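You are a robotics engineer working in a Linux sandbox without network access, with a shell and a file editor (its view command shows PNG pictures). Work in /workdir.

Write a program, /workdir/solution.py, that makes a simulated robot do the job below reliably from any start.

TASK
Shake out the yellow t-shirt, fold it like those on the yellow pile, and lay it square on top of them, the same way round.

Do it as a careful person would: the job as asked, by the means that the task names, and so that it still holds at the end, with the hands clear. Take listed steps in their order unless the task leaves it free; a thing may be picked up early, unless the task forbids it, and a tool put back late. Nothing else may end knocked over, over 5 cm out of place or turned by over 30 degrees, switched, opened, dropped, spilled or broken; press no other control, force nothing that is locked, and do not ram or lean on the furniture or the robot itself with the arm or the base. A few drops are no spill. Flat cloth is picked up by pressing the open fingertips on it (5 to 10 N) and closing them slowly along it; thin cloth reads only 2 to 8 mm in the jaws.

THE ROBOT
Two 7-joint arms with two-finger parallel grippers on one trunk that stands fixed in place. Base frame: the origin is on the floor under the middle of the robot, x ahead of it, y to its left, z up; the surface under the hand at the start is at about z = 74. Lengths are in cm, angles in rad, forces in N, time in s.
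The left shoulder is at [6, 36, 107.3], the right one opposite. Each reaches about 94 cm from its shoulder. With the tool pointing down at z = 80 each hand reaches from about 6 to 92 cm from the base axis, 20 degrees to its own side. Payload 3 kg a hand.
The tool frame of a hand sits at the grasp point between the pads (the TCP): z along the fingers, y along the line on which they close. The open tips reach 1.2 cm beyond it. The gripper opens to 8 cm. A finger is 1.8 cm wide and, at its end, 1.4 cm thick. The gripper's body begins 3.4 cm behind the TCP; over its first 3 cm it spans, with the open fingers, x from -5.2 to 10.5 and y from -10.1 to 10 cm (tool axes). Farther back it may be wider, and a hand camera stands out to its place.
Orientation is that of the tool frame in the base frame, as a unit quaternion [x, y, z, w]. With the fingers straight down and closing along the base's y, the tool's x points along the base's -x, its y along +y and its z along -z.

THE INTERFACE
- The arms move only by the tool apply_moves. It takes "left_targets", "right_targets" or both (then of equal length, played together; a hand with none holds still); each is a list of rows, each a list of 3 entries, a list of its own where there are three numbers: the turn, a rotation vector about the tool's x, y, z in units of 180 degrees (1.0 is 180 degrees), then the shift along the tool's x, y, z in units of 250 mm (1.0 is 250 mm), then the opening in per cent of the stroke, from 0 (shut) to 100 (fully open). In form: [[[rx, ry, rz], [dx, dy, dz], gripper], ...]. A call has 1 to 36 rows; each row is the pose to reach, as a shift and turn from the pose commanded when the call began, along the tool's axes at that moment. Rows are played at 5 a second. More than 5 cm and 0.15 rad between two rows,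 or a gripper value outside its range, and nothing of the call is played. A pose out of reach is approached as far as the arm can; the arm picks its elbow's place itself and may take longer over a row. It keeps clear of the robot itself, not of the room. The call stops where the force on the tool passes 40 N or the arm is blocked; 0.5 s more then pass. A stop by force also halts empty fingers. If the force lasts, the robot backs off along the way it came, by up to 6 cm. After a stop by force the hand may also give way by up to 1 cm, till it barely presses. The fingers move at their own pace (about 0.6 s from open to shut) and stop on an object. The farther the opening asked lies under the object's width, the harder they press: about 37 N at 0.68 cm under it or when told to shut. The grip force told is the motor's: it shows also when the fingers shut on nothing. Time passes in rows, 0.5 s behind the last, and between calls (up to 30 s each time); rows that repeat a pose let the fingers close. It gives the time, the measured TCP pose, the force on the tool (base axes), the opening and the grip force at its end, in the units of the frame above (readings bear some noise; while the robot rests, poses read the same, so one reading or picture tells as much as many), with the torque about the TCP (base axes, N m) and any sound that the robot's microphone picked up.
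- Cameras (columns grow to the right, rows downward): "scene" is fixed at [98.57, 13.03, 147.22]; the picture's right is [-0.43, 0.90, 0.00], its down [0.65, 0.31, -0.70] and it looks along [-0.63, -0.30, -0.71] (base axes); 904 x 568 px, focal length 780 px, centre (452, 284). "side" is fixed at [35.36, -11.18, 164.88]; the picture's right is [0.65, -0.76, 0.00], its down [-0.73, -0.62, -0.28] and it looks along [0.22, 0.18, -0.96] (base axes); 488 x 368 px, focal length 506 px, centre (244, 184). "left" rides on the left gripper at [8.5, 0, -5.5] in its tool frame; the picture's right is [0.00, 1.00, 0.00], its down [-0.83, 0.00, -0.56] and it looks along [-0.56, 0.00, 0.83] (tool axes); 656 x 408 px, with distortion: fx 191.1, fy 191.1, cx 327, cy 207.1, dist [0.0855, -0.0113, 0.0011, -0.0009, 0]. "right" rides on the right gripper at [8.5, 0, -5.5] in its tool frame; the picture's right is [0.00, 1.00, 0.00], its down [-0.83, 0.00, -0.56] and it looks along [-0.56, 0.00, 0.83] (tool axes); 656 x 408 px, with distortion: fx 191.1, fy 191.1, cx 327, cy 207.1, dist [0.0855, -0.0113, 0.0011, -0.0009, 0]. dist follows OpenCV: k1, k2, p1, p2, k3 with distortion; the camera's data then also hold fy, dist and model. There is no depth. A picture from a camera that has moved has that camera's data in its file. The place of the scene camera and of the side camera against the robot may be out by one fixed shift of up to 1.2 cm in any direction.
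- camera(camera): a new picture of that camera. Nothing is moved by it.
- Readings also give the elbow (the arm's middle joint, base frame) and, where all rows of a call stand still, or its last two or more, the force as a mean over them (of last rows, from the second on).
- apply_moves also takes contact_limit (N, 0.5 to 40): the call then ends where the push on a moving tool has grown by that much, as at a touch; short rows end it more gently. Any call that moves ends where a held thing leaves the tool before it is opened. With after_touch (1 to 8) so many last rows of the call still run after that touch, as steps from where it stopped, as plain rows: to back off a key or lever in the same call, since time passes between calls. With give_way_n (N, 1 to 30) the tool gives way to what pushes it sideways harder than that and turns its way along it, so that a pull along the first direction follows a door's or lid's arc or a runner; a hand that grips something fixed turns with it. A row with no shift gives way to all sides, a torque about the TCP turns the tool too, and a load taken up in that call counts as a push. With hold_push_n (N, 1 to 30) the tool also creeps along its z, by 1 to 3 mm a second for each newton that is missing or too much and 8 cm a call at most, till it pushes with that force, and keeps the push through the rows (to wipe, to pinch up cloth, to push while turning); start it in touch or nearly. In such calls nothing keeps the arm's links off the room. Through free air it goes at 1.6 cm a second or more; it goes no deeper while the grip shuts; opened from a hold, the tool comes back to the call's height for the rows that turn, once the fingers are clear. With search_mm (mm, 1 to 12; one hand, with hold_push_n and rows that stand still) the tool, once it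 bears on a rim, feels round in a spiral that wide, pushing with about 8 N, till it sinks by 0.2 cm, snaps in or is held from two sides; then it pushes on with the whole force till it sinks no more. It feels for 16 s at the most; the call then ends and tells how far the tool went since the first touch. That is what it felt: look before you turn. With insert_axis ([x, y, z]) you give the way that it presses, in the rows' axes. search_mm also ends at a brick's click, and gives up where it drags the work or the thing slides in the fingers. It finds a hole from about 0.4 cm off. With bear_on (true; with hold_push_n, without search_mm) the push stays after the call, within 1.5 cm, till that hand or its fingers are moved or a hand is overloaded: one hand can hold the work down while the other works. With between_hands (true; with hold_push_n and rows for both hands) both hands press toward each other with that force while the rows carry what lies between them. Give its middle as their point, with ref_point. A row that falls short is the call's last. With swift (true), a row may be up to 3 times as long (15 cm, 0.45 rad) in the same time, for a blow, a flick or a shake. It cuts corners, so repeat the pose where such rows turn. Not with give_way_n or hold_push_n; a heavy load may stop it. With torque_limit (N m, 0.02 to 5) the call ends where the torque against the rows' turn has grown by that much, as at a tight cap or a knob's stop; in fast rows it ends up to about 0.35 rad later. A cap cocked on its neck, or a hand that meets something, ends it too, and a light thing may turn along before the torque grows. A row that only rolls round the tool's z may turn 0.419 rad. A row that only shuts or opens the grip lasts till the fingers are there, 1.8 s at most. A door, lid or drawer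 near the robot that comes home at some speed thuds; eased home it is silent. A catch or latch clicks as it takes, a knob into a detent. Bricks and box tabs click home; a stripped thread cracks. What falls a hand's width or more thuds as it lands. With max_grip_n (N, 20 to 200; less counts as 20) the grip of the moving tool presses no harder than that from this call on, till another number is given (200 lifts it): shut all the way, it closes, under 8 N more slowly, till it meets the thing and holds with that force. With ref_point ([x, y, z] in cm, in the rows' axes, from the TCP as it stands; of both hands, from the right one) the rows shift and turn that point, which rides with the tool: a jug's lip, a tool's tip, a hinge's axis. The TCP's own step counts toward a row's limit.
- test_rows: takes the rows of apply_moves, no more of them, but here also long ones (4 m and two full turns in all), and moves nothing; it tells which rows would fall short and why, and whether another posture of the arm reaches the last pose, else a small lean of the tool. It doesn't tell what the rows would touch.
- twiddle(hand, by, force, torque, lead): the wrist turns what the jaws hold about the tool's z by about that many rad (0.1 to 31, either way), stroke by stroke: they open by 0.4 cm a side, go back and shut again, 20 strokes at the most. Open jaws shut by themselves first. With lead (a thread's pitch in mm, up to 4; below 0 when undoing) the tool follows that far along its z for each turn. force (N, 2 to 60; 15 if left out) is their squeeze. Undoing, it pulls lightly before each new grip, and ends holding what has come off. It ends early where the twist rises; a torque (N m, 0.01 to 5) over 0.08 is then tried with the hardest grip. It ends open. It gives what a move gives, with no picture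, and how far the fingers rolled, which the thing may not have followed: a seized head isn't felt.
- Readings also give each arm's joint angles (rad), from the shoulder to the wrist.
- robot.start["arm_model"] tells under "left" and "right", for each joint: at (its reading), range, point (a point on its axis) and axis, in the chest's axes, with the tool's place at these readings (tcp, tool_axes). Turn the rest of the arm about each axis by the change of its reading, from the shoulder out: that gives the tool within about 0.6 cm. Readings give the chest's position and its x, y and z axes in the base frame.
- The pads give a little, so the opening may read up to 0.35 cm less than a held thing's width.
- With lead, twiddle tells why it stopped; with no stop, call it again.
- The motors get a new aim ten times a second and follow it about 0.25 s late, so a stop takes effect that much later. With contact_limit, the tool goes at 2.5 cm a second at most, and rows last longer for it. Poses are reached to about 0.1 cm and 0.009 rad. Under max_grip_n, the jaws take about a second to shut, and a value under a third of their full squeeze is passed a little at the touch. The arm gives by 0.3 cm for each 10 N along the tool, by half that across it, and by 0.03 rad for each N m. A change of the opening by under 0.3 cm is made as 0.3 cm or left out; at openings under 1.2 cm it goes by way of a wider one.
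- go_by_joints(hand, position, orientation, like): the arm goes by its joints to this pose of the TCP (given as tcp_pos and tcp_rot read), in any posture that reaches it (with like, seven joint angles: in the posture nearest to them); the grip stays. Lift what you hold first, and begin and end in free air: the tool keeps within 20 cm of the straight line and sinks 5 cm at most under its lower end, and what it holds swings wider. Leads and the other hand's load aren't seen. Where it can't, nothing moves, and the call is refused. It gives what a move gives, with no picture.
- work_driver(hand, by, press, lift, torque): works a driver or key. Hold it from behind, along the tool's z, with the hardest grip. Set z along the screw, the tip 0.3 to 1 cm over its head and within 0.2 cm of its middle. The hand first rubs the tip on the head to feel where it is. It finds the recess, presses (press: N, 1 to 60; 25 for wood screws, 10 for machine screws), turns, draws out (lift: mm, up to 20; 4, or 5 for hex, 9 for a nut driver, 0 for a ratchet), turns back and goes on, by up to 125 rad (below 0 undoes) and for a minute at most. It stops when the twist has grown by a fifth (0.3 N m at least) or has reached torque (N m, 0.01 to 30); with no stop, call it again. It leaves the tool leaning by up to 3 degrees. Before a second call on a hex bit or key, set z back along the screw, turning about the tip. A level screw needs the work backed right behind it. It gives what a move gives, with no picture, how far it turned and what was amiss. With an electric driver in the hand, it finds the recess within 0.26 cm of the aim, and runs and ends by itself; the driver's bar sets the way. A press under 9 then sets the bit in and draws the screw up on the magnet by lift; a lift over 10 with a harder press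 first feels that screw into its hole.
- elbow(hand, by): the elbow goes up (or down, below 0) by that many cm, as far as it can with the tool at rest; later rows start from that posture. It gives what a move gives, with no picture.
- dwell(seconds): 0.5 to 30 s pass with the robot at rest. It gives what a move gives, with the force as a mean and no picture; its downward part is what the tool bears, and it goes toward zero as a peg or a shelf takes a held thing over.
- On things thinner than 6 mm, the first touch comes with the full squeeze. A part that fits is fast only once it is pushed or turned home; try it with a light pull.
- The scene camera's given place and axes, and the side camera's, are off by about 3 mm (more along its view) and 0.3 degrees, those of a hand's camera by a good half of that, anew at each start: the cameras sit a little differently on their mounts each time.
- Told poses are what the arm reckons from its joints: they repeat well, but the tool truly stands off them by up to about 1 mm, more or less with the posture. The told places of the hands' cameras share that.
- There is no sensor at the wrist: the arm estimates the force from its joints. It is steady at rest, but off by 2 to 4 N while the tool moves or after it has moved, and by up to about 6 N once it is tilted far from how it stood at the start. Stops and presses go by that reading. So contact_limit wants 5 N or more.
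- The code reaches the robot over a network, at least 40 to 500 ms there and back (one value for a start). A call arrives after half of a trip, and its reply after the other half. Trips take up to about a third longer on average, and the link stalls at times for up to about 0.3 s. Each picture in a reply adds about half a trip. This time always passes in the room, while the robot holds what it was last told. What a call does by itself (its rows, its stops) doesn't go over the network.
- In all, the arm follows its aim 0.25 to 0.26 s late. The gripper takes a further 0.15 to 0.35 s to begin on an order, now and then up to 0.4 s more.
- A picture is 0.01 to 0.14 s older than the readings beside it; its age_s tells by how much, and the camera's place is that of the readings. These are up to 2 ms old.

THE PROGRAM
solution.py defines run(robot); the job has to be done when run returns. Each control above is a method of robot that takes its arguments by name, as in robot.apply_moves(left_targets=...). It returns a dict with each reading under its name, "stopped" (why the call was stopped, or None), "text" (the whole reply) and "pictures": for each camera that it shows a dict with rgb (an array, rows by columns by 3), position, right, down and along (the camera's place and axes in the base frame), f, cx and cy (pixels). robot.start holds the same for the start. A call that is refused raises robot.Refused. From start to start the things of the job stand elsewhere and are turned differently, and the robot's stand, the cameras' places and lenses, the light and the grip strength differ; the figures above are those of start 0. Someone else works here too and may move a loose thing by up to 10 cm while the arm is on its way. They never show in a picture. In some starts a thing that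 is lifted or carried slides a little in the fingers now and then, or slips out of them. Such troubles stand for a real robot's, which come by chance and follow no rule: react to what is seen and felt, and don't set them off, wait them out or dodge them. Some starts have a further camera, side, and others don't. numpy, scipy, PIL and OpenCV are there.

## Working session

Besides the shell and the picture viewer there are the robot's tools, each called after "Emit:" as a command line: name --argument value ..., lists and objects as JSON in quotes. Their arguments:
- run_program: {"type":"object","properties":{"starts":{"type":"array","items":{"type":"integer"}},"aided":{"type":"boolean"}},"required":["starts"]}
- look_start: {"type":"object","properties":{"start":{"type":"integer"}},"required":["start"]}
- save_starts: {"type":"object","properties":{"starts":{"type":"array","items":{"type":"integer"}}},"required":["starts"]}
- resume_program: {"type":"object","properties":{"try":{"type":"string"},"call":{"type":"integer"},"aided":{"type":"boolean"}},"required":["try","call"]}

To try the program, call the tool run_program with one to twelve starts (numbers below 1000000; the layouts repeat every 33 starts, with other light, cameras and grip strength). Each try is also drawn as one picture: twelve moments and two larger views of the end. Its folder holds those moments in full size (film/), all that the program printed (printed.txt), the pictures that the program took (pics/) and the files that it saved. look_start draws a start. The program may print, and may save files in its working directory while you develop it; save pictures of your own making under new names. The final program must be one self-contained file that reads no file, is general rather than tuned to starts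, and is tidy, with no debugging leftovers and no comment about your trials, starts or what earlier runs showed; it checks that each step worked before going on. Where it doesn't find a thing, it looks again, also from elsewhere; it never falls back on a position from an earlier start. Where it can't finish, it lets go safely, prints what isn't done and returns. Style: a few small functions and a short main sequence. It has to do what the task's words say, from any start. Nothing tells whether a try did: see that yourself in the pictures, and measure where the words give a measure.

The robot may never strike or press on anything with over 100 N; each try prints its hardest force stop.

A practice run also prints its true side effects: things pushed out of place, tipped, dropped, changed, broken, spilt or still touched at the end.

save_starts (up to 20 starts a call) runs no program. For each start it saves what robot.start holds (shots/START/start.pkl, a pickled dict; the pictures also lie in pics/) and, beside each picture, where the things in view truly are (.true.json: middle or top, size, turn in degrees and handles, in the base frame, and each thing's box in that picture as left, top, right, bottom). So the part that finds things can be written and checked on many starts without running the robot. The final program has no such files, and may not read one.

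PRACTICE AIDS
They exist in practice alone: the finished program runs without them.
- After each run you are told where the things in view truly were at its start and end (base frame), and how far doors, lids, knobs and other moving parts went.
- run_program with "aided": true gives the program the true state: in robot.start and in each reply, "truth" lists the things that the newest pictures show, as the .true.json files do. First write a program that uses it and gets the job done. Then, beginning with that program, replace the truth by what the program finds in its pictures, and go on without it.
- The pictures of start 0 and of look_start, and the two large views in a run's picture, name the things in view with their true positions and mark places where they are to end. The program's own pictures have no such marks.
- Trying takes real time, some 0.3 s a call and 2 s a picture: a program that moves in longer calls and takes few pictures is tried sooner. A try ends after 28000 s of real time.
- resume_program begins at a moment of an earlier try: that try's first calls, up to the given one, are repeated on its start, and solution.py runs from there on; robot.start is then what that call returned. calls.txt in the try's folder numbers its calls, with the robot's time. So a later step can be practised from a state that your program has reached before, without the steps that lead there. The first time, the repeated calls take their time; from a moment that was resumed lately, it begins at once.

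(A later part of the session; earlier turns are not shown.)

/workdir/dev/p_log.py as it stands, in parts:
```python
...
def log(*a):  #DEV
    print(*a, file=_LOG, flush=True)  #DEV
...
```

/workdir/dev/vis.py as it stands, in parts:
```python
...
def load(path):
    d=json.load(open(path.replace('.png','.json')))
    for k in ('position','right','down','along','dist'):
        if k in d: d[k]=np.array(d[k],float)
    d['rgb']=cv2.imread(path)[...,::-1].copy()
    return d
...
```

```bash
cd /workdir && cat dev/brief.sh && ls runs | tail -30 && C=170 V='^tension|^run-up' sh dev/brief.sh 025 | head -220
```

```text
for d in /workdir/runs/$1_*; do echo "== $d"; grep -E "^[a-zA-Z]|STOP|MISS" $d/log.txt | sed "s/[{}']//g; s/, /,/g; s/: /:/g; s/ F\[[^]]*\]//g; s/ q\[[^]]*\]//g" | cut -c1-${C:-210} | grep -Ev "${V:-^site}"; done
020_start12
020_start13
020_start14
020_start15
020_start24
020_start4
020_start5
020_start6
020_start7
021_start3
022_start3
023_start3
024_start3
025_start0
025_start10
025_start12
025_start15
025_start17
025_start19
025_start24
025_start25
025_start29
025_start3
025_start4
025_start7
026_start24
027_start3
028_start24
029_start24
030_start24
== /workdir/runs/025_start0
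site [55.4,-43.4] -3.118 [20.5,22.8,3.4,31.2,37.0,6.6,6.6,4.6]
tail [46.2,4.2] [-0.2,-1.0] length 48.7
tail [46.0,-8.6] [0.2,-1.0] length 58.2
fit [57.1,-8.5] 136.6 coll:(1.0,1.0),shou:(1.0,1.0),slee:(0.7,1.0),cuff:(0.0,1.0),armp:(0.0,1.0),side:(0.0,0.8),hem:(0.0,0.0) [-16.8,43.6]
fit [45.5,-18.5] 86.5 coll:(1.0,1.0),shou:(0.4,1.0),slee:(0.0,1.0),cuff:(0.0,0.9),armp:(0.0,0.8),side:(0.0,1.0),hem:(0.2,0.6) 73.0 67.0
line [-9.8,1.0] [-9.8,46.0] True True
strip [52.8,-17.2] 1.57 [20.3,46.6] 0.944 431 [-1.5,13.3]
pile [55.4,-43.3] -3.117 [20.5,22.8] 0.94
pile [55.4,-43.3] -3.118 [20.5,22.8] 0.94
pile [54.7,-38.1] -3.047 [20.5,22.9] 0.93
strip [52.8,-17.4] 1.57 [20.3,46.8] 0.942 419 [-1.5,13.5]
stack [-1.7,-1.7] [1.2,1.2] 473 [-0.3,0.3]
pile [54.7,-37.7] -3.058 [23.1,25.2] 0.93
pile [54.5,-41.0] -3.142 [22.8,25.3] 0.94
pile [54.4,-41.7] 3.119 [23.0,25.3] 0.94
pile [54.4,-41.8] 3.119 [23.0,25.3] 0.94
END None
== /workdir/runs/025_start10
site [45.7,-43.6] -3.112 [20.3,22.7,3.6,21.5,37.0,6.4,6.4,0.0]
tail [45.6,4.8] [-0.7,-0.8] length 48.1
tail [49.2,-0.3] [-0.2,-1.0] length 51.8
fit [28.1,-12.9] 63.7 coll:(0.0,0.1),shou:(0.0,1.0),slee:(0.0,1.0),cuff:(0.0,0.9),armp:(0.0,1.0),side:(0.0,0.9),hem:(0.7,0.6) [12.0,44.5]
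tail [48.9,-1.7] [0.4,-0.9] length 52.9
fit [9.4,-2.5] 20.5 coll:(0.0,0.0),shou:(0.0,0.0),slee:(0.0,0.0),cuff:(0.0,0.1),armp:(0.0,0.3),side:(0.2,0.9),hem:(0.4,0.8) [23.4,38.2]
[57] t=129.1 w=1483 n=11 g25 hold_push_n l:[33.1,-14.0,75.2] y-1.63 L-0.00,0.00 o2.5 STOP stopped in row 8 (left hand):the force on the tool passed its limit at 40 N (the
tail [45.4,-3.5] [-0.1,-1.0] length 54.3
fit [51.8,-8.0] 135.1 coll:(1.0,1.0),shou:(1.0,1.0),slee:(0.3,1.0),cuff:(0.0,1.0),armp:(0.0,0.5),side:(0.0,0.2),hem:(0.0,0.0) [-18.8,39.7]
fit [81.2,3.8] -174.5 coll:(0.0,0.0),shou:(0.0,0.0),slee:(0.0,0.0),cuff:(0.0,0.0),armp:(0.0,0.0),side:(0.7,0.1),hem:(0.9,1.0) 58.0 67.0
SETBACK the shirt does not lie open
straighten left 195.7 [0.023,-0.56,-0.361,2.456,-0.202,1.22,-0.222]
straighten right 200.9 [-0.093,-0.553,-0.202,2.48,-0.108,1.213,-0.232]
tail [51.7,-1.3] [-0.1,-1.0] length 52.7
fit [53.9,-8.3] 130.3 coll:(1.0,1.0),shou:(1.0,1.0),slee:(0.4,1.0),cuff:(0.0,0.9),armp:(0.0,0.8),side:(0.0,0.9),hem:(0.0,0.0) [-13.6,42.2]
fit [45.3,-19.4] 91.5 coll:(0.8,0.9),shou:(0.0,0.6),slee:(0.0,1.0),cuff:(0.0,1.0),armp:(0.0,0.8),side:(0.0,1.0),hem:(0.5,1.0) 66.0 64.0
line [-9.8,2.1] [-9.8,46.3] True False
fit [44.6,-17.0] 90.5 coll:(1.0,1.0),shou:(0.3,1.0),slee:(0.0,1.0),cuff:(0.0,1.0),armp:(0.0,0.8),side:(0.0,1.0),hem:(0.5,1.0) 0.0 0.0
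line [-9.8,0.8] [-9.8,47.0] False True
fit [44.1,-18.2] 89.7 coll:(1.0,1.0),shou:(0.3,1.0),slee:(0.0,1.0),cuff:(0.0,1.0),armp:(0.0,0.8),side:(0.0,1.0),hem:(0.5,1.0) 0.0 3.0
line [-9.8,0.6] [-9.8,46.8] True True
[136] t=330.1 w=3111 n=11 g30 hold_push_n r:[53.9,-16.2,75.5] y1.57 L-0.00,-0.00 o0.91 l:[54.1,27.2,75.6] y-1.58 L-0.00,0.00 o0.94 STOP stopped in row 10 (left hand):the 
strip [54.3,-17.9] 1.58 [19.4,47.5] 0.977 498 [-1.5,14.7]
pile [45.8,-43.6] -3.117 [20.3,22.6] 0.94
[151] t=366.8 w=3390 n=11 g4 hold_push_n l:[60.0,6.2,76.0] y-3.13 L-0.39,-0.05 o1.13 r:[48.6,6.0,76.0] y0.01 L0.39,0.08 o1.25 STOP stopped in row 10 (left hand):the held 
stack [-0.2,-2.0] [2.5,1.0] 519 [0.7,-0.7]
END None
== /workdir/runs/025_start12
site [50.9,-28.5] 3.142 [20.3,22.6,3.6,26.5,37.0,12.5,12.5,0.0]
tail [48.1,17.7] [-0.2,-1.0] length 49.6
tail [44.4,7.7] [0.0,-1.0] length 57.2
fit [57.4,-0.7] 139.6 coll:(1.0,1.0),shou:(1.0,1.0),slee:(0.9,1.0),cuff:(0.6,1.0),armp:(0.7,0.8),side:(0.0,0.7),hem:(0.0,0.0) [-17.4,41.6]
fit [45.7,-12.0] 88.9 coll:(0.0,0.0),shou:(0.0,0.3),slee:(0.0,1.0),cuff:(0.0,1.0),armp:(0.0,0.8),side:(0.0,0.9),hem:(0.3,0.7) 176.0 193.0
line [-9.8,2.4] [-9.8,46.3] True False
fit [45.4,-11.0] 89.6 coll:(1.0,1.0),shou:(0.5,1.0),slee:(0.0,1.0),cuff:(0.0,1.0),armp:(0.0,0.8),side:(0.0,1.0),hem:(0.5,1.0) 0.0 0.0
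line [-9.8,1.0] [-9.8,46.4] False True
fit [44.1,-11.7] 88.5 coll:(1.0,1.0),shou:(0.3,1.0),slee:(0.0,1.0),cuff:(0.0,1.0),armp:(0.0,0.7),side:(0.0,1.0),hem:(0.5,1.0) 12.0 9.0
line [-9.8,0.3] [-9.8,47.0] True True
strip [53.8,-12.1] 1.57 [20.8,47.5] 0.96 444 [-2.2,14.3]
pile [50.9,-28.5] 3.142 [20.3,22.6] 0.95
stack [-2.3,-1.6] [2.9,1.1] 469 [0.2,-0.3]
SETBACK the shirt does not lie square on the pile
[98] t=265.1 w=2500 n=11 g52 hold_push_n r:[50.8,-28.5,80.1] y-0.00 L-0.00,-0.00 o0.69 STOP stopped in row 10 (right hand):the held thing left the tool; the commanded pos
straighten left 296.5 [0.073,-0.145,0.033,1.986,0.024,1.508,0.103]
straighten right 300.6 [0.398,0.101,0.147,1.688,0.091,1.518,0.534]
tail [52.0,38.7] [-0.0,-1.0] length 34.5
tail [53.6,9.7] [-0.2,-1.0] length 56.0
fit [17.9,0.3] 47.7 coll:(0.0,0.0),shou:(0.0,0.0),slee:(0.0,0.5),cuff:(0.0,0.8),armp:(0.0,0.8),side:(0.0,1.0),hem:(0.4,1.0) [12.2,41.9]
tail [42.9,13.7] [0.2,-1.0] length 52.9
fit [17.2,36.7] -46.3 coll:(0.0,0.0),shou:(0.0,0.0),slee:(0.0,0.0),cuff:(0.0,0.0),armp:(0.0,0.0),side:(0.6,0.1),hem:(0.6,1.0) [15.8,12.0]
[163] t=445.1 w=3730 n=11 g28 hold_push_n l:[35.8,-9.8,75.2] y-1.48 L-0.00,0.00 o3.5 STOP stopped in row 7 (left hand):the force on the tool passed its limit at 40 N (the
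tail [45.7,10.2] [0.5,-0.9] length 55.3
fit [54.4,-0.4] 139.2 coll:(1.0,1.0),shou:(1.0,1.0),slee:(0.6,1.0),cuff:(0.0,0.9),armp:(0.0,0.8),side:(0.0,0.5),hem:(0.0,0.0) [-18.8,39.3]
fit [80.9,12.5] 179.8 coll:(0.0,0.0),shou:(0.0,0.0),slee:(0.0,0.0),cuff:(0.0,0.0),armp:(0.0,0.0),side:(0.7,0.0),hem:(0.9,1.0) 85.0 113.0
SETBACK the shirt does not lie open
END the shirt does not lie open
== /workdir/runs/025_start15
site [60.3,-38.4] -3.118 [20.3,22.6,3.6,36.2,37.0,8.0,8.0,4.4]
tail [44.1,8.6] [-0.4,-0.9] length 49.2
tail [48.5,-3.6] [0.4,-0.9] length 58.2
fit [57.1,-7.4] 136.7 coll:(1.0,1.0),shou:(1.0,1.0),slee:(0.6,1.0),cuff:(0.0,1.0),armp:(0.0,0.8),side:(0.0,0.8),hem:(0.0,0.0) [-17.1,43.7]
fit [44.9,-18.3] 86.2 coll:(0.0,0.5),shou:(0.0,0.9),slee:(0.0,1.0),cuff:(0.0,0.9),armp:(0.0,0.8),side:(0.0,1.0),hem:(0.7,1.0) 67.0 65.0
line [-9.8,1.6] [-9.8,46.4] True True
strip [53.6,-15.4] 1.57 [20.1,47.1] 0.972 487 [-1.5,14.2]
pile [60.3,-38.4] -3.118 [20.3,22.6] 0.94
pile [60.3,-38.4] -3.118 [20.3,22.6] 0.94
pile [59.6,-33.4] -3.07 [20.3,22.5] 0.94
strip [53.6,-15.4] 1.57 [20.1,47.1] 0.972 478 [-1.6,14.1]
stack [-1.2,-1.1] [1.4,1.4] 488 [0.2,0.4]
pile [59.1,-33.3] 3.142 [22.8,24.0] 0.94
pile [58.3,-36.9] 3.061 [22.7,24.1] 0.94
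pile [58.2,-37.3] 3.031 [22.7,24.1] 0.94
END None
== /workdir/runs/025_start17
site [75.7,-33.5] -3.118 [20.4,22.7,3.6,51.0,49.0,8.0,25.3,21.8]
tail [58.2,14.2] [-0.2,-1.0] length 48.5
tail [58.8,2.2] [0.2,-1.0] length 57.5
fit [67.6,-5.8] 136.6 coll:(1.0,1.0),shou:(1.0,1.0),slee:(0.2,1.0),cuff:(0.0,0.9),armp:(0.0,1.0),side:(0.0,0.7),hem:(0.0,0.0) [-16.9,41.5]
fit [58.0,-17.9] 93.2 coll:(0.0,0.2),shou:(0.0,0.5),slee:(0.0,1.0),cuff:(0.0,1.0),armp:(0.0,0.8),side:(0.0,1.0),hem:(0.2,1.0) 59.0 69.0
line [-9.8,2.4] [-9.8,45.3] True False
fit [57.7,-15.0] 92.1 coll:(1.0,1.0),shou:(0.1,1.0),slee:(0.0,1.0),cuff:(0.0,1.0),armp:(0.0,0.8),side:(0.0,1.0),hem:(0.3,1.0) 0.0 0.0
line [-9.8,0.8] [-9.8,46.8] False True
fit [56.2,-15.9] 88.1 coll:(0.9,1.0),shou:(0.0,1.0),slee:(0.0,1.0),cuff:(0.0,1.0),armp:(0.0,0.7),side:(0.0,1.0),hem:(0.4,1.0) 23.0 26.0
line [-9.8,0.4] [-9.8,46.8] True True
strip [66.7,1.5] 1.6 [19.8,47.5] 0.971 446 [-1.3,14.0]
pile [75.6,-33.5] -3.109 [20.4,22.7] 0.94
pile [75.6,-33.5] -3.111 [20.4,22.8] 0.94
pile [74.8,-11.7] -3.031 [20.4,22.8] 0.93
strip [66.6,1.7] 1.6 [19.8,47.3] 0.973 438 [-1.4,13.8]
stack [-3.5,-3.8] [3.7,-0.0] 345 [2.2,-1.2]
SETBACK the shirt does not lie square on the pile
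pile [74.8,-11.7] -3.031 [20.4,22.8] 0.94
pile [77.2,-33.1] -3.094 [20.4,22.7] 0.94
straighten left 360.8 [0.169,0.255,-0.016,1.485,0.042,1.604,0.152]
straighten right 363.9 [0.052,0.731,-0.045,0.894,0.04,1.707,0.017]
tail [62.7,36.8] [-0.6,-0.8] length 32.0
tail [60.0,40.8] [-0.4,-0.9] length 28.5
SETBACK the shirt is not in view
END the shirt is not in view
== /workdir/runs/025_start19
site [50.6,-48.6] -3.117 [20.3,22.6,3.4,26.2,37.0,1.4,1.4,5.6]
tail [45.3,-1.4] [-0.4,-0.9] length 49.0
tail [49.0,-13.0] [0.5,-0.9] length 57.7
fit [55.9,-13.3] 136.4 coll:(1.0,1.0),shou:(1.0,1.0),slee:(0.6,1.0),cuff:(0.0,0.9),armp:(0.0,1.0),side:(0.0,0.6),hem:(0.0,0.0) [-17.2,42.4]
fit [81.9,4.8] -179.2 coll:(0.0,0.0),shou:(0.0,0.0),slee:(0.0,0.0),cuff:(0.2,0.0),armp:(0.0,0.0),side:(0.0,0.9),hem:(1.0,1.0) 64.0 61.0
SETBACK the shirt does not lie open
straighten left 126.8 [-0.176,-0.546,-0.147,2.489,-0.075,1.197,-0.279]
straighten right 128.2 [0.087,-0.59,-0.346,2.48,-0.208,1.234,-0.133]
[56] t=137.3 w=1324 n=11 g33 hold_push_n l:[36.5,21.4,75.2] y-1.02 L-0.00,0.00 o2.52 STOP stopped in row 9 (left hand):the force on the tool passed its limit at 40 N (the
tail [46.2,-0.5] [-0.2,-1.0] length 48.3
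tail [41.3,-4.9] [-0.4,-0.9] length 52.1
fit [20.8,23.6] -54.9 coll:(0.0,0.0),shou:(0.0,0.0),slee:(0.6,0.0),cuff:(0.9,0.0),armp:(0.7,0.0),side:(1.0,0.0),hem:(1.0,0.3) [15.5,6.2]
[84] t=219.8 w=2106 n=11 g21 hold_push_n l:[33.7,-18.3,75.2] y-2.30 L-0.00,0.00 o3.8 STOP stopped in row 7 (left hand):the force on the tool passed its limit at 40 N (the
tail [45.6,-7.3] [-0.0,-1.0] length 53.4
fit [48.4,-14.7] 130.7 coll:(1.0,1.0),shou:(0.9,1.0),slee:(0.1,1.0),cuff:(0.0,1.0),armp:(0.0,0.0),side:(0.0,0.0),hem:(0.0,0.0) [-19.3,39.9]
fit [44.3,-23.4] 88.8 coll:(0.9,0.0),shou:(0.1,0.9),slee:(0.0,0.9),cuff:(0.0,0.6),armp:(0.0,0.8),side:(0.0,0.9),hem:(0.7,1.0) 113.0 130.0
line [-9.8,1.1] [-9.8,46.1] True True
strip [53.0,-21.9] 1.57 [20.7,46.3] 0.96 449 [-3.7,13.2]
pile [50.6,-48.6] -3.118 [20.3,22.6] 0.94
pile [50.6,-48.6] -3.118 [20.3,22.6] 0.94
pile [49.8,-42.7] -3.051 [20.3,22.6] 0.94
strip [53.0,-22.1] 1.57 [20.8,46.5] 0.954 433 [-3.8,13.3]
stack [-3.0,-1.2] [2.0,1.3] 429 [0.2,0.8]
SETBACK the shirt does not lie square on the pile
pile [49.3,-42.7] -2.94 [24.7,24.5] 0.89
pile [50.5,-46.1] -2.908 [24.4,24.4] 0.9
pile [50.7,-46.5] -2.897 [24.4,24.5] 0.9
pile [50.7,-46.6] -2.885 [24.4,24.5] 0.9
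END the shirt does not lie square on the pile
== /workdir/runs/025_start24
site [60.6,-23.4] -3.113 [20.5,22.8,3.4,36.5,37.0,17.6,17.6,0.0]
tail [53.2,24.5] [0.0,-1.0] length 48.7
tail [37.7,15.1] [-0.3,-0.9] length 56.5
fit [57.1,3.7] 135.6 coll:(1.0,1.0),shou:(1.0,1.0),slee:(0.2,1.0),cuff:(0.0,1.0),armp:(0.0,1.0),side:(0.0,0.7),hem:(0.0,0.0) [-15.2,43.0]
fit [46.4,-6.9] 91.4 coll:(0.0,0.2),shou:(0.0,0.7),slee:(0.0,1.0),cuff:(0.0,0.9),armp:(0.0,0.8),side:(0.0,1.0),hem:(0.4,1.0) 62.0 72.0
line [-9.8,1.8] [-9.8,46.5] True True
strip [53.5,-6.0] 1.58 [20.3,47.2] 0.957 510 [-1.1,14.1]
pile [60.7,-23.4] -3.112 [20.5,22.8] 0.94
stack [-1.8,-1.5] [3.8,1.1] 503 [-0.2,-0.2]
SETBACK the shirt does not lie square on the pile
straighten left 202.9 [-0.017,-0.154,0.023,1.993,0.005,1.504,-0.002]
straighten right 204.5 [0.442,0.216,0.187,1.545,0.08,1.555,0.623]
SETBACK the shirt is not in view
straighten left 241.7 [-0.262,-0.45,-0.229,2.393,-0.101,1.189,-0.435]
straighten right 243.1 [-0.318,-0.552,0.0,2.48,0.003,1.218,-0.319]
tail [53.4,42.2] [0.2,-1.0] length 36.1
tail [45.8,28.5] [0.1,-1.0] length 45.5
tail [41.8,30.5] [-0.1,-1.0] length 44.5
tail [51.5,28.7] [-0.0,-1.0] length 45.4
tail [46.8,28.0] [0.1,-1.0] length 45.8
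tail [48.5,14.4] [-0.4,-0.9] length 56.0
fit [55.6,5.0] 137.3 coll:(1.0,1.0),shou:(1.0,1.0),slee:(0.4,1.0),cuff:(0.0,0.9),armp:(0.0,0.8),side:(0.0,0.7),hem:(0.0,0.0) [-16.5,40.5]
fit [47.4,-8.0] 92.9 coll:(0.0,0.2),shou:(0.0,0.8),slee:(0.0,1.0),cuff:(0.0,0.9),armp:(0.0,0.8),side:(0.0,1.0),hem:(0.3,0.9) 0.0 0.0
line [-9.8,1.9] [-9.8,46.6] False True
fit [45.1,-5.3] 90.6 coll:(1.0,1.0),shou:(0.3,1.0),slee:(0.0,1.0),cuff:(0.0,0.9),armp:(0.0,1.0),side:(0.0,1.0),hem:(0.5,1.0) 42.0 49.0
line [-9.8,0.3] [-9.8,46.8] True True
strip [54.6,-6.2] 1.62 [20.2,47.0] 0.96 476 [-1.2,13.5]
pile [60.2,-23.5] -3.112 [20.4,22.7] 0.95
stack [-2.3,-1.6] [0.7,1.3] 475 [-0.6,-0.2]
END None
== /workdir/runs/025_start25
site [65.6,-43.6] -3.118 [20.5,22.8,3.2,41.0,39.0,6.4,9.2,15.9]
tail [47.4,3.6] [-0.3,-0.9] length 48.9
tail [43.5,-6.5] [-0.0,-1.0] length 56.9
fit [59.6,-8.6] 136.7 coll:(1.0,1.0),shou:(1.0,1.0),slee:(0.4,1.0),cuff:(0.0,1.0),armp:(0.0,0.8),side:(0.0,0.8),hem:(0.0,0.0) [-16.4,43.8]
fit [46.5,-20.0] 87.3 coll:(0.9,1.0),shou:(0.0,1.0),slee:(0.0,1.0),cuff:(0.0,0.9),armp:(0.0,0.8),side:(0.0,1.0),hem:(0.0,0.9) 61.0 49.0
line [-9.8,1.4] [-9.8,46.4] True True
strip [55.6,-15.4] 1.58 [20.0,47.3] 0.959 462 [-0.6,13.8]
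pile [65.6,-43.6] 3.142 [20.5,22.6] 0.94
pile [65.6,-43.6] -3.113 [20.5,22.8] 0.94
pile [61.7,-18.6] -3.045 [38.1,27.3] 0.7
pile [61.7,-18.6] -3.054 [37.8,27.3] 0.75
pile [61.7,-18.6] -3.054 [37.7,27.2] 0.76
SETBACK the pile would not slide
pile [61.7,-18.6] -3.056 [37.6,27.2] 0.76
pile [62.8,-32.8] -2.79 [33.3,26.6] 0.79
pile [64.2,-36.0] -2.721 [32.1,26.3] 0.79
pile [65.0,-37.2] -2.678 [31.7,26.0] 0.8
SETBACK the pile would not slide
pile [65.1,-37.5] -2.678 [31.6,26.0] 0.8
pile [65.3,-37.8] -2.657 [31.7,26.0] 0.8
pile [65.3,-37.7] -2.655 [31.8,26.0] 0.8
pile [65.2,-37.8] -2.678 [31.5,26.1] 0.8
SETBACK the pile would not slide
pile [65.3,-37.9] -2.652 [31.5,26.0] 0.8
pile [65.3,-38.0] -2.678 [31.4,26.1] 0.8
pile [65.3,-38.0] -2.678 [31.4,26.1] 0.8
pile [65.4,-38.0] -2.652 [31.6,25.9] 0.8
SETBACK the pile would not slide
pile [65.3,-37.9] -2.678 [31.4,26.2] 0.8
pile [65.3,-38.0] -2.678 [31.4,26.1] 0.8
pile [65.4,-38.0] -2.667 [31.5,26.1] 0.8
pile [65.4,-38.0] -2.667 [31.5,26.1] 0.8
END the pile would not slide
== /workdir/runs/025_start29
site [55.9,-38.5] 3.142 [20.3,22.6,2.6,32.0,37.0,8.0,8.0,0.5]
tail [47.2,10.0] [-0.1,-1.0] length 47.9
tail [37.6,6.6] [-0.3,-0.9] length 51.7
fit [81.0,12.2] -177.2 coll:(0.0,0.0),shou:(0.0,0.0),slee:(0.0,0.0),cuff:(0.0,0.0),armp:(0.0,0.0),side:(0.0,0.2),hem:(1.0,1.0) [-23.7,42.9]
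tail [52.9,-0.5] [0.2,-1.0] length 56.1
fit [54.6,27.5] -134.9 coll:(1.0,1.0),shou:(1.0,1.0),slee:(1.0,0.2),cuff:(1.0,0.0),armp:(1.0,0.0),side:(0.5,0.0),hem:(0.1,0.0) [-17.8,7.1]
```

```bash
cd /workdir && cat /tmp/t10.py; cat runs/030_start24/log.txt | cut -c1-330
```

```text
import sys,glob,os,time,copy; sys.path.insert(0,'/workdir/dev'); os.chdir('/tmp')
from fake import Fake
exec(open('/workdir/solution.py').read())
log=lambda *a:None; log_move=lambda *a:None; log_look=lambda *a:None
L={0:(56,-43.3),1:(56,-33.3),3:(61,-48.3),4:(51,-18.3),5:(46,-28.3),7:(46,-13.3),10:(46,-43.3),14:(56,-23.3),15:(61,-38.3),17:(76,-33.3),19:(51,-48.3),24:(61,-23.3),25:(66,-43.3),29:(56,-38.3)}
def rect(c,ang,w,l):
    f=Frame(c,ang); q=f.local(GRID); return (abs(q[...,0])<w/2)&(abs(q[...,1])<l/2)
play=Arms.play; stat={}
def play2(s,rows,**o):
    stat['over']=max(stat.get('over',0),max(abs(overreach(h,r[h])) for r in rows for h in r))
    stat['gap']=min(stat.get('gap',99),s.least_gap(rows))
    stat['yaw']=min(stat.get('yaw',9),min(yaw_room(h,r[h][:2],r[h][YAW]) for r in rows for h in r))
    return play(s,rows,**o)
Arms.play=play2
for n in [int(a) for a in sys.argv[1:]] or L:
    px,py=L[n]; r=Fake(n); arms=Arms(r); site=Site.__new__(Site); site.arms=arms
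    site.pile=Box(rect((px,py),np.pi,20.4,22.7),heading(0)); site.edge=px-25; site.height=3.4; site.home=py
    site.near=max(site.edge-2,37); site.y=np.clip(8,py+41,py+50); d=out_of_reach(site.pile); site.strip_y=max(site.y,py+d+37); site.pile_covered=False
    out=[f"{n} d={d:.1f} sy={site.strip_y-py:.0f}"]
    def step(name,f,branch=False):
        global arms
        stat.clear(); a=copy.deepcopy(arms) if branch else None
        try: res=f()
        except Setback as e: out.append(f"{name}:!{e}"); res=None
        if stat.get('over',0)>0.6 or stat.get('gap',9)<2.5 or stat.get('yaw',1)<0: out.append(f"{name}:o{stat['over']:.1f},g{stat['gap']:.1f},y{stat['yaw']:.1f}")
        if branch: arms=a; site.arms=a
        return res
    site.cloth_in=lambda v: rect((site.near+11,py+76-20),np.pi/2,6,40)
    step('survey',lambda:site.survey())
    step('p1',lambda:pinch(arms,plan_pinch(arms,{'left':np.array([px-8,py+50])},heading(0.6))))
    spot,axis,length=step('trail',lambda:trail(arms,site))
    step('hc1',lambda:hands_clear(arms,site),True)
    step('p2',lambda:pinch(arms,plan_pinch(arms,{'right':spot},across(axis))))
    step('diag',lambda:lay_diagonal(arms,site,54))
    fr=Frame((site.near+20,site.y-12),np.radians(139))
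    step('p3',lambda:pinch(arms,plan_pinch(arms,{'right':fr.at((-10.75,2.6))},fr.sideways,turn=wrap(np.pi/2-fr.angle))))
    step('flat',lambda:lay_flat(Pair(arms,43.6),site,4))
    step('survey',lambda:site.survey())
    fr=Frame((site.near+7,site.y-24),np.pi/2)
    step('p4',lambda:pinch(arms,plan_pinch(arms,{'right':fr.at((-9.8,2.4)),'left':fr.at((-9.8,45))},fr.sideways)))
    step('hc2',lambda:hands_clear(arms,site),True)
    step('folded',lambda:lay_folded(Pair(arms),site)); out.append(f"Lyaw{arms.pose['left'][YAW]:.1f}")
    step('survey',lambda:site.survey(0.8,(site.y+site.strip_y)/2))
    arms.move({"left": [site.aside("left")]}, speed=50); step('pp',lambda:site.pile_picture())
    if d>1.2:
        step('push',lambda:push_side(arms,site.pile,d)); site.pile=Box(rect((px,py+d),np.pi,20.4,22.7),heading(0)); step('pp',lambda:site.pile_picture())
        step('survey',lambda:site.survey(0.8,(site.y+site.strip_y)/2))
    strip=Box(rect((site.near+16.3,site.strip_y),np.pi/2,19.8,47.4),heading(-np.pi/2))
    pair=step('lift',lambda:lift_middle(arms,strip))
    step('hc3',lambda:hands_clear(arms,site),True); pair.arms=arms
    log=lambda *a:out.append(str(a[1])) if a[0]=='run-up' else None
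    step('lay',lambda:lay_on_pile(pair,site.pile,site.height))
    step('hc4',lambda:hands_clear(arms,site),True)
    step('aside',lambda:arms.move({"left": [site.aside("left")]}, speed=50)); step('pp',lambda:site.pile_picture())
    site.view_pile=lambda:(None,rect(site.pile.middle,np.pi,21,23))
    step('uncover',lambda:uncover_pile(arms,site),True)
    step('hc5',lambda:hands_clear(arms,site))
    if d>1.2: step('pp',lambda:site.pile_picture()); step('back',lambda:push_side(arms,site.pile,-d)); step('hc6',lambda:hands_clear(arms,site))
    print(*out,f"t={arms.reply['t']:.0f}",flush=True)
strip [53.4, -6.5] 1.58 [20.5, 48.2]
pile [60.6, -23.4] 3.142 [20.4, 22.7]
[1] t=134.3 w=4 n=8 g4 swift l:[58.8, 18.0, 84.1] y-3.13 L-0.44,-0.04 F[-0.9, -0.4, 1.2] o5.97 q[0.2, 0.1, 0.1, -2.9] r:[47.5, 17.7, 84.1] y0.01 L0.51,0.08 F[1.6, -1.1, -0.6] o5.97 q[0.8, 0.2, -1.1, 1.8] 
[2] t=136.3 w=13 n=3 g1 l:[58.7, 17.9, 76.4] y-3.13 L-0.38,-0.00 F[2.9, 1.6, 1.1] o5.97 q[0.2, 0.1, 0.1, -2.9] r:[47.5, 17.8, 76.3] y0.01 L0.38,0.00 F[1.9, -1.0, 0.2] o5.97 q[0.7, 0.2, -1.0, 1.7] 
[3] t=145.6 w=102 n=11 g1 hold_push_n l:[58.4, 17.9, 75.8] y-3.13 L-0.38,-0.01 F[1.9, 1.8, 8.1] o0.55 q[0.2, 0.1, 0.1, -2.9] r:[47.9, 17.9, 75.9] y0.01 L0.39,0.01 F[3.2, -2.7, 9.9] o0.62 q[0.7, 0.2, -1.0, 1.7] 
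[4] t=148.6 w=131 n=8 g4 l:[57.8, 4.0, 101.6] y-3.13 L-0.44,-0.11 F[-0.4, -0.8, 0.2] o0.55 q[0.3, 0.2, 0.2, -2.7] r:[49.0, 3.9, 101.6] y0.01 L0.48,0.15 F[1.4, -0.8, -0.7] o0.62 q[0.5, 0.3, -0.6, 1.2] 
[5] t=153.1 w=186 n=19 g4 l:[76.1, -18.9, 105.1] y-1.56 L0.33,-0.60 F[0.6, 0.4, -3.2] o0.51 q[0.6, 0.1, 0.3, -1.1] r:[76.0, -27.6, 105.2] y1.57 L0.00,0.38 F[1.5, -1.4, 0.3] o0.62 q[-0.0, 0.1, 0.4, -1.7] 
[6] t=155.6 w=211 n=5 g6 l:[76.1, -18.9, 103.1] y-1.56 L0.32,-0.59 F[1.3, -0.9, 1.2] o0.51 q[0.6, 0.1, 0.4, -1.1] r:[76.1, -27.6, 103.3] y1.57 L0.00,0.38 F[1.1, -1.9, 0.0] o0.62 q[-0.0, 0.1, 0.4, -1.7] 
[7] t=159.2 w=273 n=15 g5 l:[50.6, -18.1, 81.0] y-1.56 L-0.00,-0.38 F[2.0, -1.2, 0.5] o0.51 q[0.7, 0.1, 0.5, -1.1] r:[50.6, -28.8, 81.1] y1.57 L0.00,0.38 F[2.8, -0.1, 1.7] o0.62 q[-0.1, 0.2, 0.8, -2.2] 
[8] t=161.8 w=307 n=3 g7 l:[50.6, -18.1, 88.9] y-1.56 L-0.00,-0.38 F[1.0, -1.8, -0.8] o4.02 q[0.8, 0.1, 0.4, -1.1] r:[50.6, -28.7, 89.0] y1.57 L0.00,0.38 F[2.0, -0.8, 0.1] o4.02 q[-0.1, 0.2, 0.7, -2.0] 
[9] t=164.1 w=309 n=8 g16 swift l:[42.0, 55.4, 111.8] y0.00 L0.00,0.00 F[3.1, 0.6, -0.9] o4.02 q[-0.0, -0.4, -0.2, -0.3] 
[10] t=165.9 w=313 n=4 g51 swift r:[62.7, -23.3, 109.8] y0.00 L-0.20,0.00 F[1.0, 0.5, -1.3] o8.0 q[0.2, 0.1, 0.0, 0.2] 
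[11] look right own [[69.9, -19.7, 79.3], [71.7, -29.5, 79.3], [64.4, -22.8, 79.6], [66.8, -24.9, 79.1]] neck [71.7, -24.1, 79.0] open 0.27 top 81.7{} PILE[([61.0, -23.3], -89.0), ([61.8, -22.8], -91.0)]
stack [-1.4, -1.3] [0.7, 1.3] 497 [-0.6, -0.2]
[12] look scene own [[69.9, -19.7, 79.3], [71.7, -29.5, 79.3], [64.4, -22.8, 79.6], [66.8, -24.9, 79.1]] neck [71.7, -24.1, 79.0] open 0.27 top 81.7{} PILE[([61.0, -23.3], -89.0), ([61.8, -22.8], -91.0)]
[13] t=168.1 w=319 n=6 g40 swift r:[60.6, -4.3, 80.8] y-1.57 L0.00,-0.30 F[1.4, -0.4, 0.5] o8.0 q[1.2, -0.7, 0.4, 2.0] 
[14] look right own [[69.9, -19.7, 79.3], [71.7, -29.5, 79.3], [64.4, -22.8, 79.6], [66.8, -24.9, 79.1]] neck [71.7, -24.1, 79.0] open 0.27 top 81.7{} PILE[([61.8, -22.8], -91.0), ([61.0, -23.3], -89.0)]
[15] t=170.2 w=323 n=6 g39 swift r:[57.6, -18.3, 97.7] y0.00 L-0.20,0.00 F[0.3, 0.1, -0.8] o8.0 q[0.5, -0.2, 0.1, 0.2] 
[16] look right own [[69.9, -19.7, 79.3], [71.7, -29.5, 79.3], [64.4, -22.8, 79.6], [66.8, -24.9, 79.1]] neck [71.7, -24.1, 79.0] open 0.27 top 81.7{} PILE[([61.0, -23.3], -89.0), ([61.8, -22.8], -91.0)]
[17] t=171.2 w=325 n=1 g52 swift r:[57.7, -28.3, 97.7] y0.00 L-0.20,0.00 F[1.0, 0.4, -0.3] o8.0 q[0.4, -0.2, 0.1, 0.1] 
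[18] look right own [[69.9, -19.7, 79.3], [71.7, -29.5, 79.3], [64.4, -22.8, 79.6], [66.8, -24.9, 79.1]] neck [71.7, -24.1, 79.0] open 0.27 top 81.7{} PILE[([61.0, -23.3], -89.0), ([61.8, -22.8], -91.0)]
```

```bash
cd /workdir && C=170 V='^tension|^run-up' sh dev/brief.sh 025 | tail -n +221; cat start0/pics/000_scene.true.json 2>/dev/null | head -60; ls shots | head -40
```

```text
[57] t=143.4 w=1606 n=11 g25 hold_push_n l:[33.4,-13.6,75.2] y-1.98 L-0.00,0.00 o1.63 STOP stopped in row 9 (left hand):the force on the tool passed its limit at 40 N (th
tail [34.7,0.8] [-0.6,-0.8] length 56.6
fit [58.2,-4.7] 142.5 coll:(1.0,1.0),shou:(1.0,1.0),slee:(1.0,1.0),cuff:(0.2,1.0),armp:(0.3,1.0),side:(0.0,0.7),hem:(0.0,0.0) [-18.6,41.0]
fit [82.0,5.1] 177.8 coll:(0.0,0.0),shou:(0.0,0.0),slee:(0.0,0.0),cuff:(0.0,0.0),armp:(0.0,0.0),side:(0.7,0.0),hem:(0.9,1.0) 64.0 66.0
SETBACK the shirt does not lie open
straighten left 220.8 [-0.051,-0.536,-0.325,2.452,-0.171,1.208,-0.269]
straighten right 222.7 [-0.33,-0.562,0.01,2.496,-0.002,1.206,-0.318]
tail [49.1,1.8] [0.4,-0.9] length 54.1
fit [54.9,-6.6] 133.5 coll:(1.0,1.0),shou:(1.0,1.0),slee:(0.5,1.0),cuff:(0.0,0.9),armp:(0.0,0.8),side:(0.0,0.8),hem:(0.0,0.0) [-15.7,42.5]
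fit [44.4,-17.7] 87.8 coll:(0.0,0.0),shou:(0.0,0.3),slee:(0.0,1.0),cuff:(0.0,0.9),armp:(0.0,0.7),side:(0.0,1.0),hem:(0.5,1.0) 126.0 127.0
line [-9.8,2.8] [-9.8,46.7] True False
fit [44.3,-15.6] 89.7 coll:(1.0,1.0),shou:(0.3,1.0),slee:(0.0,1.0),cuff:(0.0,0.9),armp:(0.0,1.0),side:(0.0,1.0),hem:(0.4,1.0) 0.0 0.0
line [-9.8,0.7] [-9.8,46.2] False True
fit [43.7,-15.4] 90.4 coll:(1.0,1.0),shou:(0.2,1.0),slee:(0.0,1.0),cuff:(0.0,0.9),armp:(0.0,1.0),side:(0.0,1.0),hem:(0.4,1.0) 4.0 0.0
line [-9.8,0.5] [-9.8,46.6] True True
strip [53.8,-16.2] 1.57 [20.3,46.8] 0.959 415 [-3.1,13.6]
pile [55.8,-38.5] -3.119 [20.4,22.8] 0.94
pile [55.8,-38.5] -3.119 [20.4,22.8] 0.94
strip [53.8,-16.2] 1.57 [20.3,46.8] 0.958 411 [-3.0,13.7]
stack [-2.2,-1.7] [3.7,0.7] 465 [0.2,0.1]
SETBACK the shirt does not lie square on the pile
END the shirt does not lie square on the pile
== /workdir/runs/025_start3
site [60.6,-48.5] -3.099 [20.4,22.8,3.0,36.2,37.0,1.5,3.0,14.5]
tail [48.8,-1.5] [-0.1,-1.0] length 49.1
tail [49.9,-13.6] [0.3,-1.0] length 58.2
fit [56.8,-14.7] 135.3 coll:(1.0,1.0),shou:(1.0,1.0),slee:(0.4,1.0),cuff:(0.0,1.0),armp:(0.0,0.8),side:(0.0,0.9),hem:(0.0,0.0) [-16.8,44.4]
fit [44.4,-24.5] 84.3 coll:(0.9,1.0),shou:(0.0,1.0),slee:(0.0,1.0),cuff:(0.0,1.0),armp:(0.0,0.8),side:(0.0,1.0),hem:(0.7,1.0) 44.0 11.0
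line [-9.8,1.4] [-9.8,46.5] True True
strip [53.7,-21.3] 1.58 [19.2,47.6] 0.971 418 [-1.1,14.1]
pile [60.6,-48.6] -3.117 [20.4,22.7] 0.94
pile [60.7,-48.4] -3.113 [20.4,22.7] 0.94
[66] t=132.4 w=1437 n=7 g66 r:[60.8,-49.3,76.4] y-1.54 L-0.01,0.34 o8.0 STOP stopped in row 5 (right hand):the force on the tool passed its limit at 40 N (the reading
SETBACK stopped in row 5 (right hand):the force on the tool passed its limit at 40 N (the readings are from after the stop); the commanded pose is now the measured one
pile [60.0,-38.0] -3.045 [20.9,22.7] 0.93
pile [60.2,-47.9] -3.117 [20.4,22.7] 0.94
straighten left 152.4 [0.072,-0.579,-0.361,2.478,-0.202,1.22,-0.169]
straighten right 154.2 [-0.072,0.176,-0.148,1.735,-0.016,1.421,-0.216]
tail [44.5,-10.3] [-0.5,-0.9] length 55.8
fit [16.2,23.5] -31.3 coll:(0.0,0.0),shou:(0.0,0.0),slee:(0.0,0.0),cuff:(0.0,0.0),armp:(0.0,0.0),side:(1.0,0.1),hem:(1.0,0.4) [15.1,15.2]
tail [43.4,-6.3] [0.2,-1.0] length 52.9
fit [12.9,-10.8] 31.8 coll:(0.0,0.0),shou:(0.0,0.0),slee:(0.0,0.0),cuff:(0.0,0.0),armp:(0.0,0.0),side:(0.1,0.9),hem:(1.0,0.3) [20.2,40.9]
tail [50.8,-2.5] [-0.1,-1.0] length 49.9
tail [44.8,3.2] [0.2,-1.0] length 45.7
tail [39.6,-2.6] [-0.3,-1.0] length 50.7
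fit [82.8,3.3] -179.9 coll:(0.0,0.0),shou:(0.0,0.0),slee:(0.0,0.0),cuff:(0.0,0.0),armp:(0.0,0.0),side:(0.2,0.3),hem:(1.0,1.0) [-23.7,45.8]
tail [49.2,-4.2] [0.0,-1.0] length 51.1
fit [49.1,21.3] -140.2 coll:(1.0,1.0),shou:(1.0,0.6),slee:(1.0,0.0),cuff:(0.8,0.0),armp:(0.0,0.0),side:(0.0,0.0),hem:(0.0,0.0) [-12.2,5.6]
[173] t=401.3 w=3513 n=5 g18 swift l:[37.6,-11.0,84.0] y-1.77 L-0.01,-0.00 o4.48 MISS 5.7 
cp_pos:[42.01,-48.01,111.74]
right_tcp_rot:[-0.002,1.0,-0.003,-0.003]
right_contact_force:[2.2,-0.9,-1.3]
right_moment:[0.11,0.38,-0.02]
right_opening:8.0
right_finger_force:0.0
right_joint angles:[-0.934,-0.648,0.522,2.48,0.314,1.258,-0.609]
right_elbow:[1.41,-22.79,136.82]
left joints allow a turn about the tools z of:[3.491,-1.92]
chest position:[0.02,0.01,107.3]
chest axes:[[1.0,0.0,0.0],[0.0,1.0,0.0],[0.0,0.0,1.0]]
stops so far:1,the hardest at 40 N
SETBACK the left hand fell short
END the left hand fell short
== /workdir/runs/025_start4
site [50.8,-18.6] -3.111 [20.6,22.9,3.0,26.5,37.0,22.4,22.4,0.0]
tail [47.2,29.4] [-0.4,-0.9] length 48.4
tail [50.2,20.0] [-0.1,-1.0] length 55.4
fit [19.7,6.1] 51.8 coll:(0.0,0.0),shou:(0.0,0.0),slee:(0.0,0.8),cuff:(0.0,0.8),armp:(0.0,0.0),side:(0.0,0.3),hem:(0.7,1.0) [13.3,44.7]
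tail [47.1,21.5] [0.1,-1.0] length 54.3
fit [21.0,47.9] -50.1 coll:(0.0,0.0),shou:(0.0,0.0),slee:(0.0,0.0),cuff:(0.0,0.0),armp:(0.0,0.0),side:(0.7,0.1),hem:(0.6,1.0) [13.3,9.1]
tail [44.9,18.7] [0.2,-1.0] length 56.4
fit [56.5,10.1] 140.8 coll:(1.0,1.0),shou:(1.0,1.0),slee:(0.7,1.0),cuff:(0.0,1.0),armp:(0.0,0.8),side:(0.0,0.6),hem:(0.0,0.0) [-18.1,39.9]
fit [81.9,20.9] -178.7 coll:(0.0,0.0),shou:(0.0,0.0),slee:(0.0,0.0),cuff:(0.0,0.0),armp:(0.0,0.0),side:(0.7,0.2),hem:(0.9,1.0) 40.0 54.0
SETBACK the shirt does not lie open
straighten left 203.0 [-0.543,-0.386,-0.021,2.353,-0.01,1.175,-0.562]
straighten right 205.4 [0.424,-0.689,-0.627,2.473,-0.401,1.278,0.037]
tail [47.4,18.7] [0.2,-1.0] length 56.3
fit [54.8,7.6] 132.3 coll:(1.0,1.0),shou:(1.0,1.0),slee:(0.3,1.0),cuff:(0.0,0.9),armp:(0.0,1.0),side:(0.0,0.8),hem:(0.0,0.0) [-15.0,43.0]
fit [45.1,-4.2] 87.6 coll:(0.0,0.8),shou:(0.0,0.9),slee:(0.0,1.0),cuff:(0.0,0.9),armp:(0.0,0.8),side:(0.0,1.0),hem:(0.6,1.0) 50.0 34.0
line [-9.8,2.0] [-9.8,46.4] True True
strip [53.4,-1.6] 1.57 [20.1,46.8] 0.959 436 [-1.3,13.7]
pile [50.8,-18.4] 3.142 [20.6,22.8] 0.95
stack [-1.1,-1.3] [3.6,0.4] 438 [1.5,-0.6]
SETBACK the shirt does not lie square on the pile
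END the shirt does not lie square on the pile
== /workdir/runs/025_start7
site [45.6,-13.8] -3.118 [20.7,22.9,3.2,21.2,37.0,27.2,27.2,0.0]
tail [47.8,33.7] [-0.1,-1.0] length 48.7
tail [54.1,26.7] [-0.0,-1.0] length 54.3
fit [19.3,10.9] 51.4 coll:(0.0,0.0),shou:(0.0,0.1),slee:(0.0,0.7),cuff:(0.0,0.9),armp:(0.0,0.0),side:(0.0,0.2),hem:(0.7,1.0) [13.2,44.9]
tail [39.6,27.3] [-0.4,-0.9] length 54.2
[48] t=119.3 w=1464 n=11 g21 hold_push_n r:[39.5,27.3,75.2] y1.11 L-0.01,0.00 o3.83 STOP stopped in row 7 (right hand):the force on the tool passed its limit at 40 N (the
fit [13.5,12.8] 32.3 coll:(0.0,0.0),shou:(0.0,0.0),slee:(0.0,0.0),cuff:(0.0,0.0),armp:(0.0,0.3),side:(0.2,0.7),hem:(1.0,0.6) [22.4,42.0]
tail [51.4,27.8] [0.4,-0.9] length 53.2
fit [12.4,46.3] -29.0 coll:(0.0,0.0),shou:(0.0,0.0),slee:(0.0,0.0),cuff:(0.0,0.0),armp:(0.0,0.0),side:(0.7,0.0),hem:(0.7,1.0) [18.6,17.9]
tail [42.3,27.7] [-0.0,-1.0] length 53.5
fit [16.7,48.0] -48.7 coll:(0.0,0.0),shou:(0.0,0.0),slee:(0.1,0.0),cuff:(0.8,0.0),armp:(0.0,0.0),side:(0.1,0.1),hem:(0.9,1.0) [19.2,9.0]
[92] t=239.4 w=2568 n=11 g40 hold_push_n l:[34.9,4.2,75.2] y-1.92 L0.00,0.00 o1.65 STOP stopped in row 9 (left hand):the force on the tool passed its limit at 40 N (the r
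tail [47.1,23.7] [-0.1,-1.0] length 56.2
fit [55.5,13.1] 140.4 coll:(1.0,1.0),shou:(1.0,1.0),slee:(0.6,1.0),cuff:(0.0,1.0),armp:(0.0,1.0),side:(0.0,0.6),hem:(0.0,0.0) [-19.8,40.5]
fit [80.7,23.2] 179.0 coll:(0.0,0.0),shou:(0.0,0.0),slee:(0.0,0.0),cuff:(0.0,0.0),armp:(0.0,0.0),side:(0.7,0.1),hem:(0.9,1.0) 0.0 0.0
SETBACK the shirt does not lie open
straighten left 317.1 [-0.068,-0.408,-0.492,2.316,-0.201,1.197,-0.454]
straighten right 320.2 [0.534,-0.75,-0.7,2.463,-0.466,1.33,0.106]
[126] t=327.6 w=3176 n=11 g28 hold_push_n l:[36.7,50.4,75.2] y1.33 L-0.00,0.00 o1.65 STOP stopped in row 9 (left hand):the force on the tool passed its limit at 40 N (the
[127] t=328.1 w=3184 n=1 g28 l:[36.7,50.4,75.2] y1.33 L0.00,0.00 o0.69 STOP stopped in row 1 (left hand):the force on the tool passed its limit at 40 N (the readings
tail [41.1,31.1] [-0.4,-0.9] length 51.2
fit [59.5,15.1] 143.8 coll:(1.0,1.0),shou:(1.0,1.0),slee:(1.0,1.0),cuff:(0.9,1.0),armp:(0.8,1.0),side:(0.1,0.6),hem:(0.0,0.0) [-17.2,40.4]
fit [42.2,1.4] 89.1 coll:(0.0,0.4),shou:(0.0,1.0),slee:(0.0,1.0),cuff:(0.0,0.9),armp:(0.0,0.7),side:(0.0,1.0),hem:(0.6,1.0) 4.0 10.0
line [-9.8,1.8] [-9.8,46.6] True True
strip [53.3,3.3] 1.57 [19.8,47.6] 0.949 423 [-0.8,14.0]
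pile [45.6,-13.6] 3.142 [20.6,23.0] 0.94
stack [-3.3,-1.1] [3.9,0.9] 398 [0.4,0.7]
SETBACK the shirt does not lie square on the pile
END the shirt does not lie square on the pile
0
1
10
11
12
13
14
15
16
17
18
19
2
20
21
22
23
24
25
26
27
28
29
3
30
31
32
33
34
35
4
5
6
7
8
9
```

```bash
cd /workdir && python3 - <<'E'
import re,glob
for d in sorted(glob.glob('runs/025_*')):
    out=[]
    for l in open(d+'/log.txt'):
        if 'hold_push_n' in l:
            for h,q in re.findall(r" ([lr]):\[.*?q\[([^\]]*)\]",l):
                q=[float(x) for x in q.split(',')]
                out.append(f"{h}{q[0]:.1f}/{q[1]:.1f}")
        if l.startswith('straighten left'): out.append('|')
    print(d[9:],' '.join(out))
E
python3 - <<'E'
import pickle
s=pickle.load(open('/workdir/shots/0/start.pkl','rb'))
for j in s['arm_model']['left']['joints'] if 'joints' in s['arm_model']['left'] else s['arm_model']['left'].items(): print(j)
E
```

```text
start0 l0.3/0.1 l0.6/0.1 r0.4/0.2 r0.1/0.5 r-0.3/0.6 l0.3/-0.1 l0.4/0.1 r0.3/0.4
start10 l0.5/0.1 l0.5/0.1 r0.5/0.2 l0.8/0.3 r0.3/0.3 l1.0/0.1 r0.2/0.4 r-0.1/0.8 | l0.4/-0.0 r0.4/0.2 r0.1/0.5 r-0.3/0.6 l0.3/-0.1 r-2.1/2.6 l0.2/-0.0 r-1.9/2.4 l0.2/0.0 l0.4/0.0 r-1.3/2.2
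start12 l0.2/0.1 l0.4/0.0 r0.5/0.3 r0.2/0.6 r-0.2/0.6 l0.1/-0.1 r-0.4/0.8 l0.1/-0.0 r-0.5/0.9 l-0.1/0.1 l0.1/0.3 r-1.6/2.5 r-1.8/2.1 | l0.3/0.1 l-0.0/-0.0 r0.5/0.2 l0.8/0.1 r0.5/0.4 l1.0/-0.0 r0.3/0.5 r0.1/0.7
start15 l0.2/0.1 l0.6/0.0 r0.5/0.1 r0.2/0.4 r-0.1/0.4 l0.3/-0.1 l0.4/0.1 r0.5/0.3
start17 l0.0/0.2 l0.2/0.1 r0.4/0.2 r0.3/0.4 r-0.0/0.4 l0.1/0.1 r-0.1/0.5 l-0.1/0.1 r-0.2/0.5 l-0.2/0.3 l-0.3/0.5 r0.7/0.2 r0.1/0.3 | l-0.0/0.0 l0.1/-0.1 l0.0/-0.1
start19 l0.5/0.1 l0.7/0.1 r0.4/0.0 r0.4/0.2 | l0.4/-0.0 l0.4/0.3 r0.6/0.1 l0.7/0.4 r0.5/0.1 r0.2/0.3 r-0.2/0.4 l0.4/-0.1 l0.4/0.1 r0.3/0.4
start24 l0.1/0.1 l0.2/0.0 r0.8/0.2 r0.4/0.5 r0.1/0.5 l0.0/-0.1 l0.4/-0.1 r0.7/0.2 r0.2/0.0 | l0.2/0.1 | l0.0/0.1 l-0.0/-0.1 l0.2/-0.0 l0.0/0.0 l0.2/-0.1 l0.3/-0.1 r0.3/0.6 r0.2/0.9 r-0.3/0.9 l0.0/-0.1 r-0.3/0.9 l-0.1/0.0 l0.2/0.0 r0.4/0.5
start25 l0.3/0.2 l0.6/0.1 r0.5/0.1 r0.2/0.5 r-0.2/0.5 l0.4/-0.1
start29 l0.4/0.2 l0.5/0.0 r0.6/0.3 l0.9/0.1 r0.2/0.4 l1.1/-0.1 r0.3/0.5 r-0.0/0.9 | l0.2/-0.0 r0.2/0.4 r-0.1/0.8 r-2.1/2.6 l0.2/0.0 r-1.9/2.4 l0.0/0.1 r-1.9/2.4 l-0.1/0.2 l-0.1/0.6 r-1.2/2.2
start3 l0.4/0.2 l0.6/0.1 r0.3/0.1 r0.1/0.4 r-0.2/0.4 l0.4/-0.1 | l0.3/-0.0 r0.4/0.1 l0.8/0.3 r0.4/0.2 l0.9/0.1 l0.8/-0.1 l1.0/-0.3 r0.3/0.3 l1.4/-0.4 r0.0/0.5
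start4 l-0.2/0.1 l-0.1/0.2 r0.7/0.2 l0.5/0.3 r0.6/0.4 l0.5/0.3 r0.5/0.5 r0.5/0.7 | l-0.3/0.0 r0.8/0.1 r0.6/0.3 r0.4/0.2 l-0.4/0.2 l-0.2/0.4 r1.0/-0.0
start7 l-0.0/0.0 l-0.1/0.1 r0.8/0.2 l0.7/0.1 r0.9/0.3 l0.7/0.0 r0.7/0.4 l0.8/0.0 r0.7/0.5 l0.8/0.0 r0.5/0.6 r0.6/0.6 | l-0.4/0.0 r1.1/0.0 r0.8/0.0 r0.6/0.1 l0.3/-0.4 l2.3/-2.2 r1.1/-0.1
('at', [0.14416, 0.27332, 0.09739, 1.88391, -0.03176, 0.98594, 0.25639])
('range', [[-2.86234, 2.86234], [-1.72788, 1.72788], [-2.86234, 2.86234], [0.10472, 3.03687], [-2.86234, 2.86234], [-0.57596, 3.12414], [-3.64774, 2.07694]])
('point', [[6.0, 36.0, 0.0], [6.0, 36.0, 0.0], [14.44, 34.77, 30.43], [22.15, 32.84, 28.21], [57.6, 23.86, 13.88], [57.6, 23.86, 13.88], [66.11, 21.64, 3.18]])
('axis', [[0.0, 0.0, -1.0], [0.1437, 0.9896, 0.0], [-0.2672, 0.0388, -0.9629], [0.2357, 0.9715, -0.0263], [-0.8067, 0.2106, 0.5522], [0.2528, 0.9675, 0.0003], [0.0001, -0.0003, 1.0]])
('slides', [False, False, False, False, False, False, False])
('tcp', [66.11, 21.64, -6.82])
('tool_axes', [[-1.0, -0.0008, 0.0001], [-0.0008, 1.0, 0.0003], [-0.0001, 0.0003, -1.0]])
```

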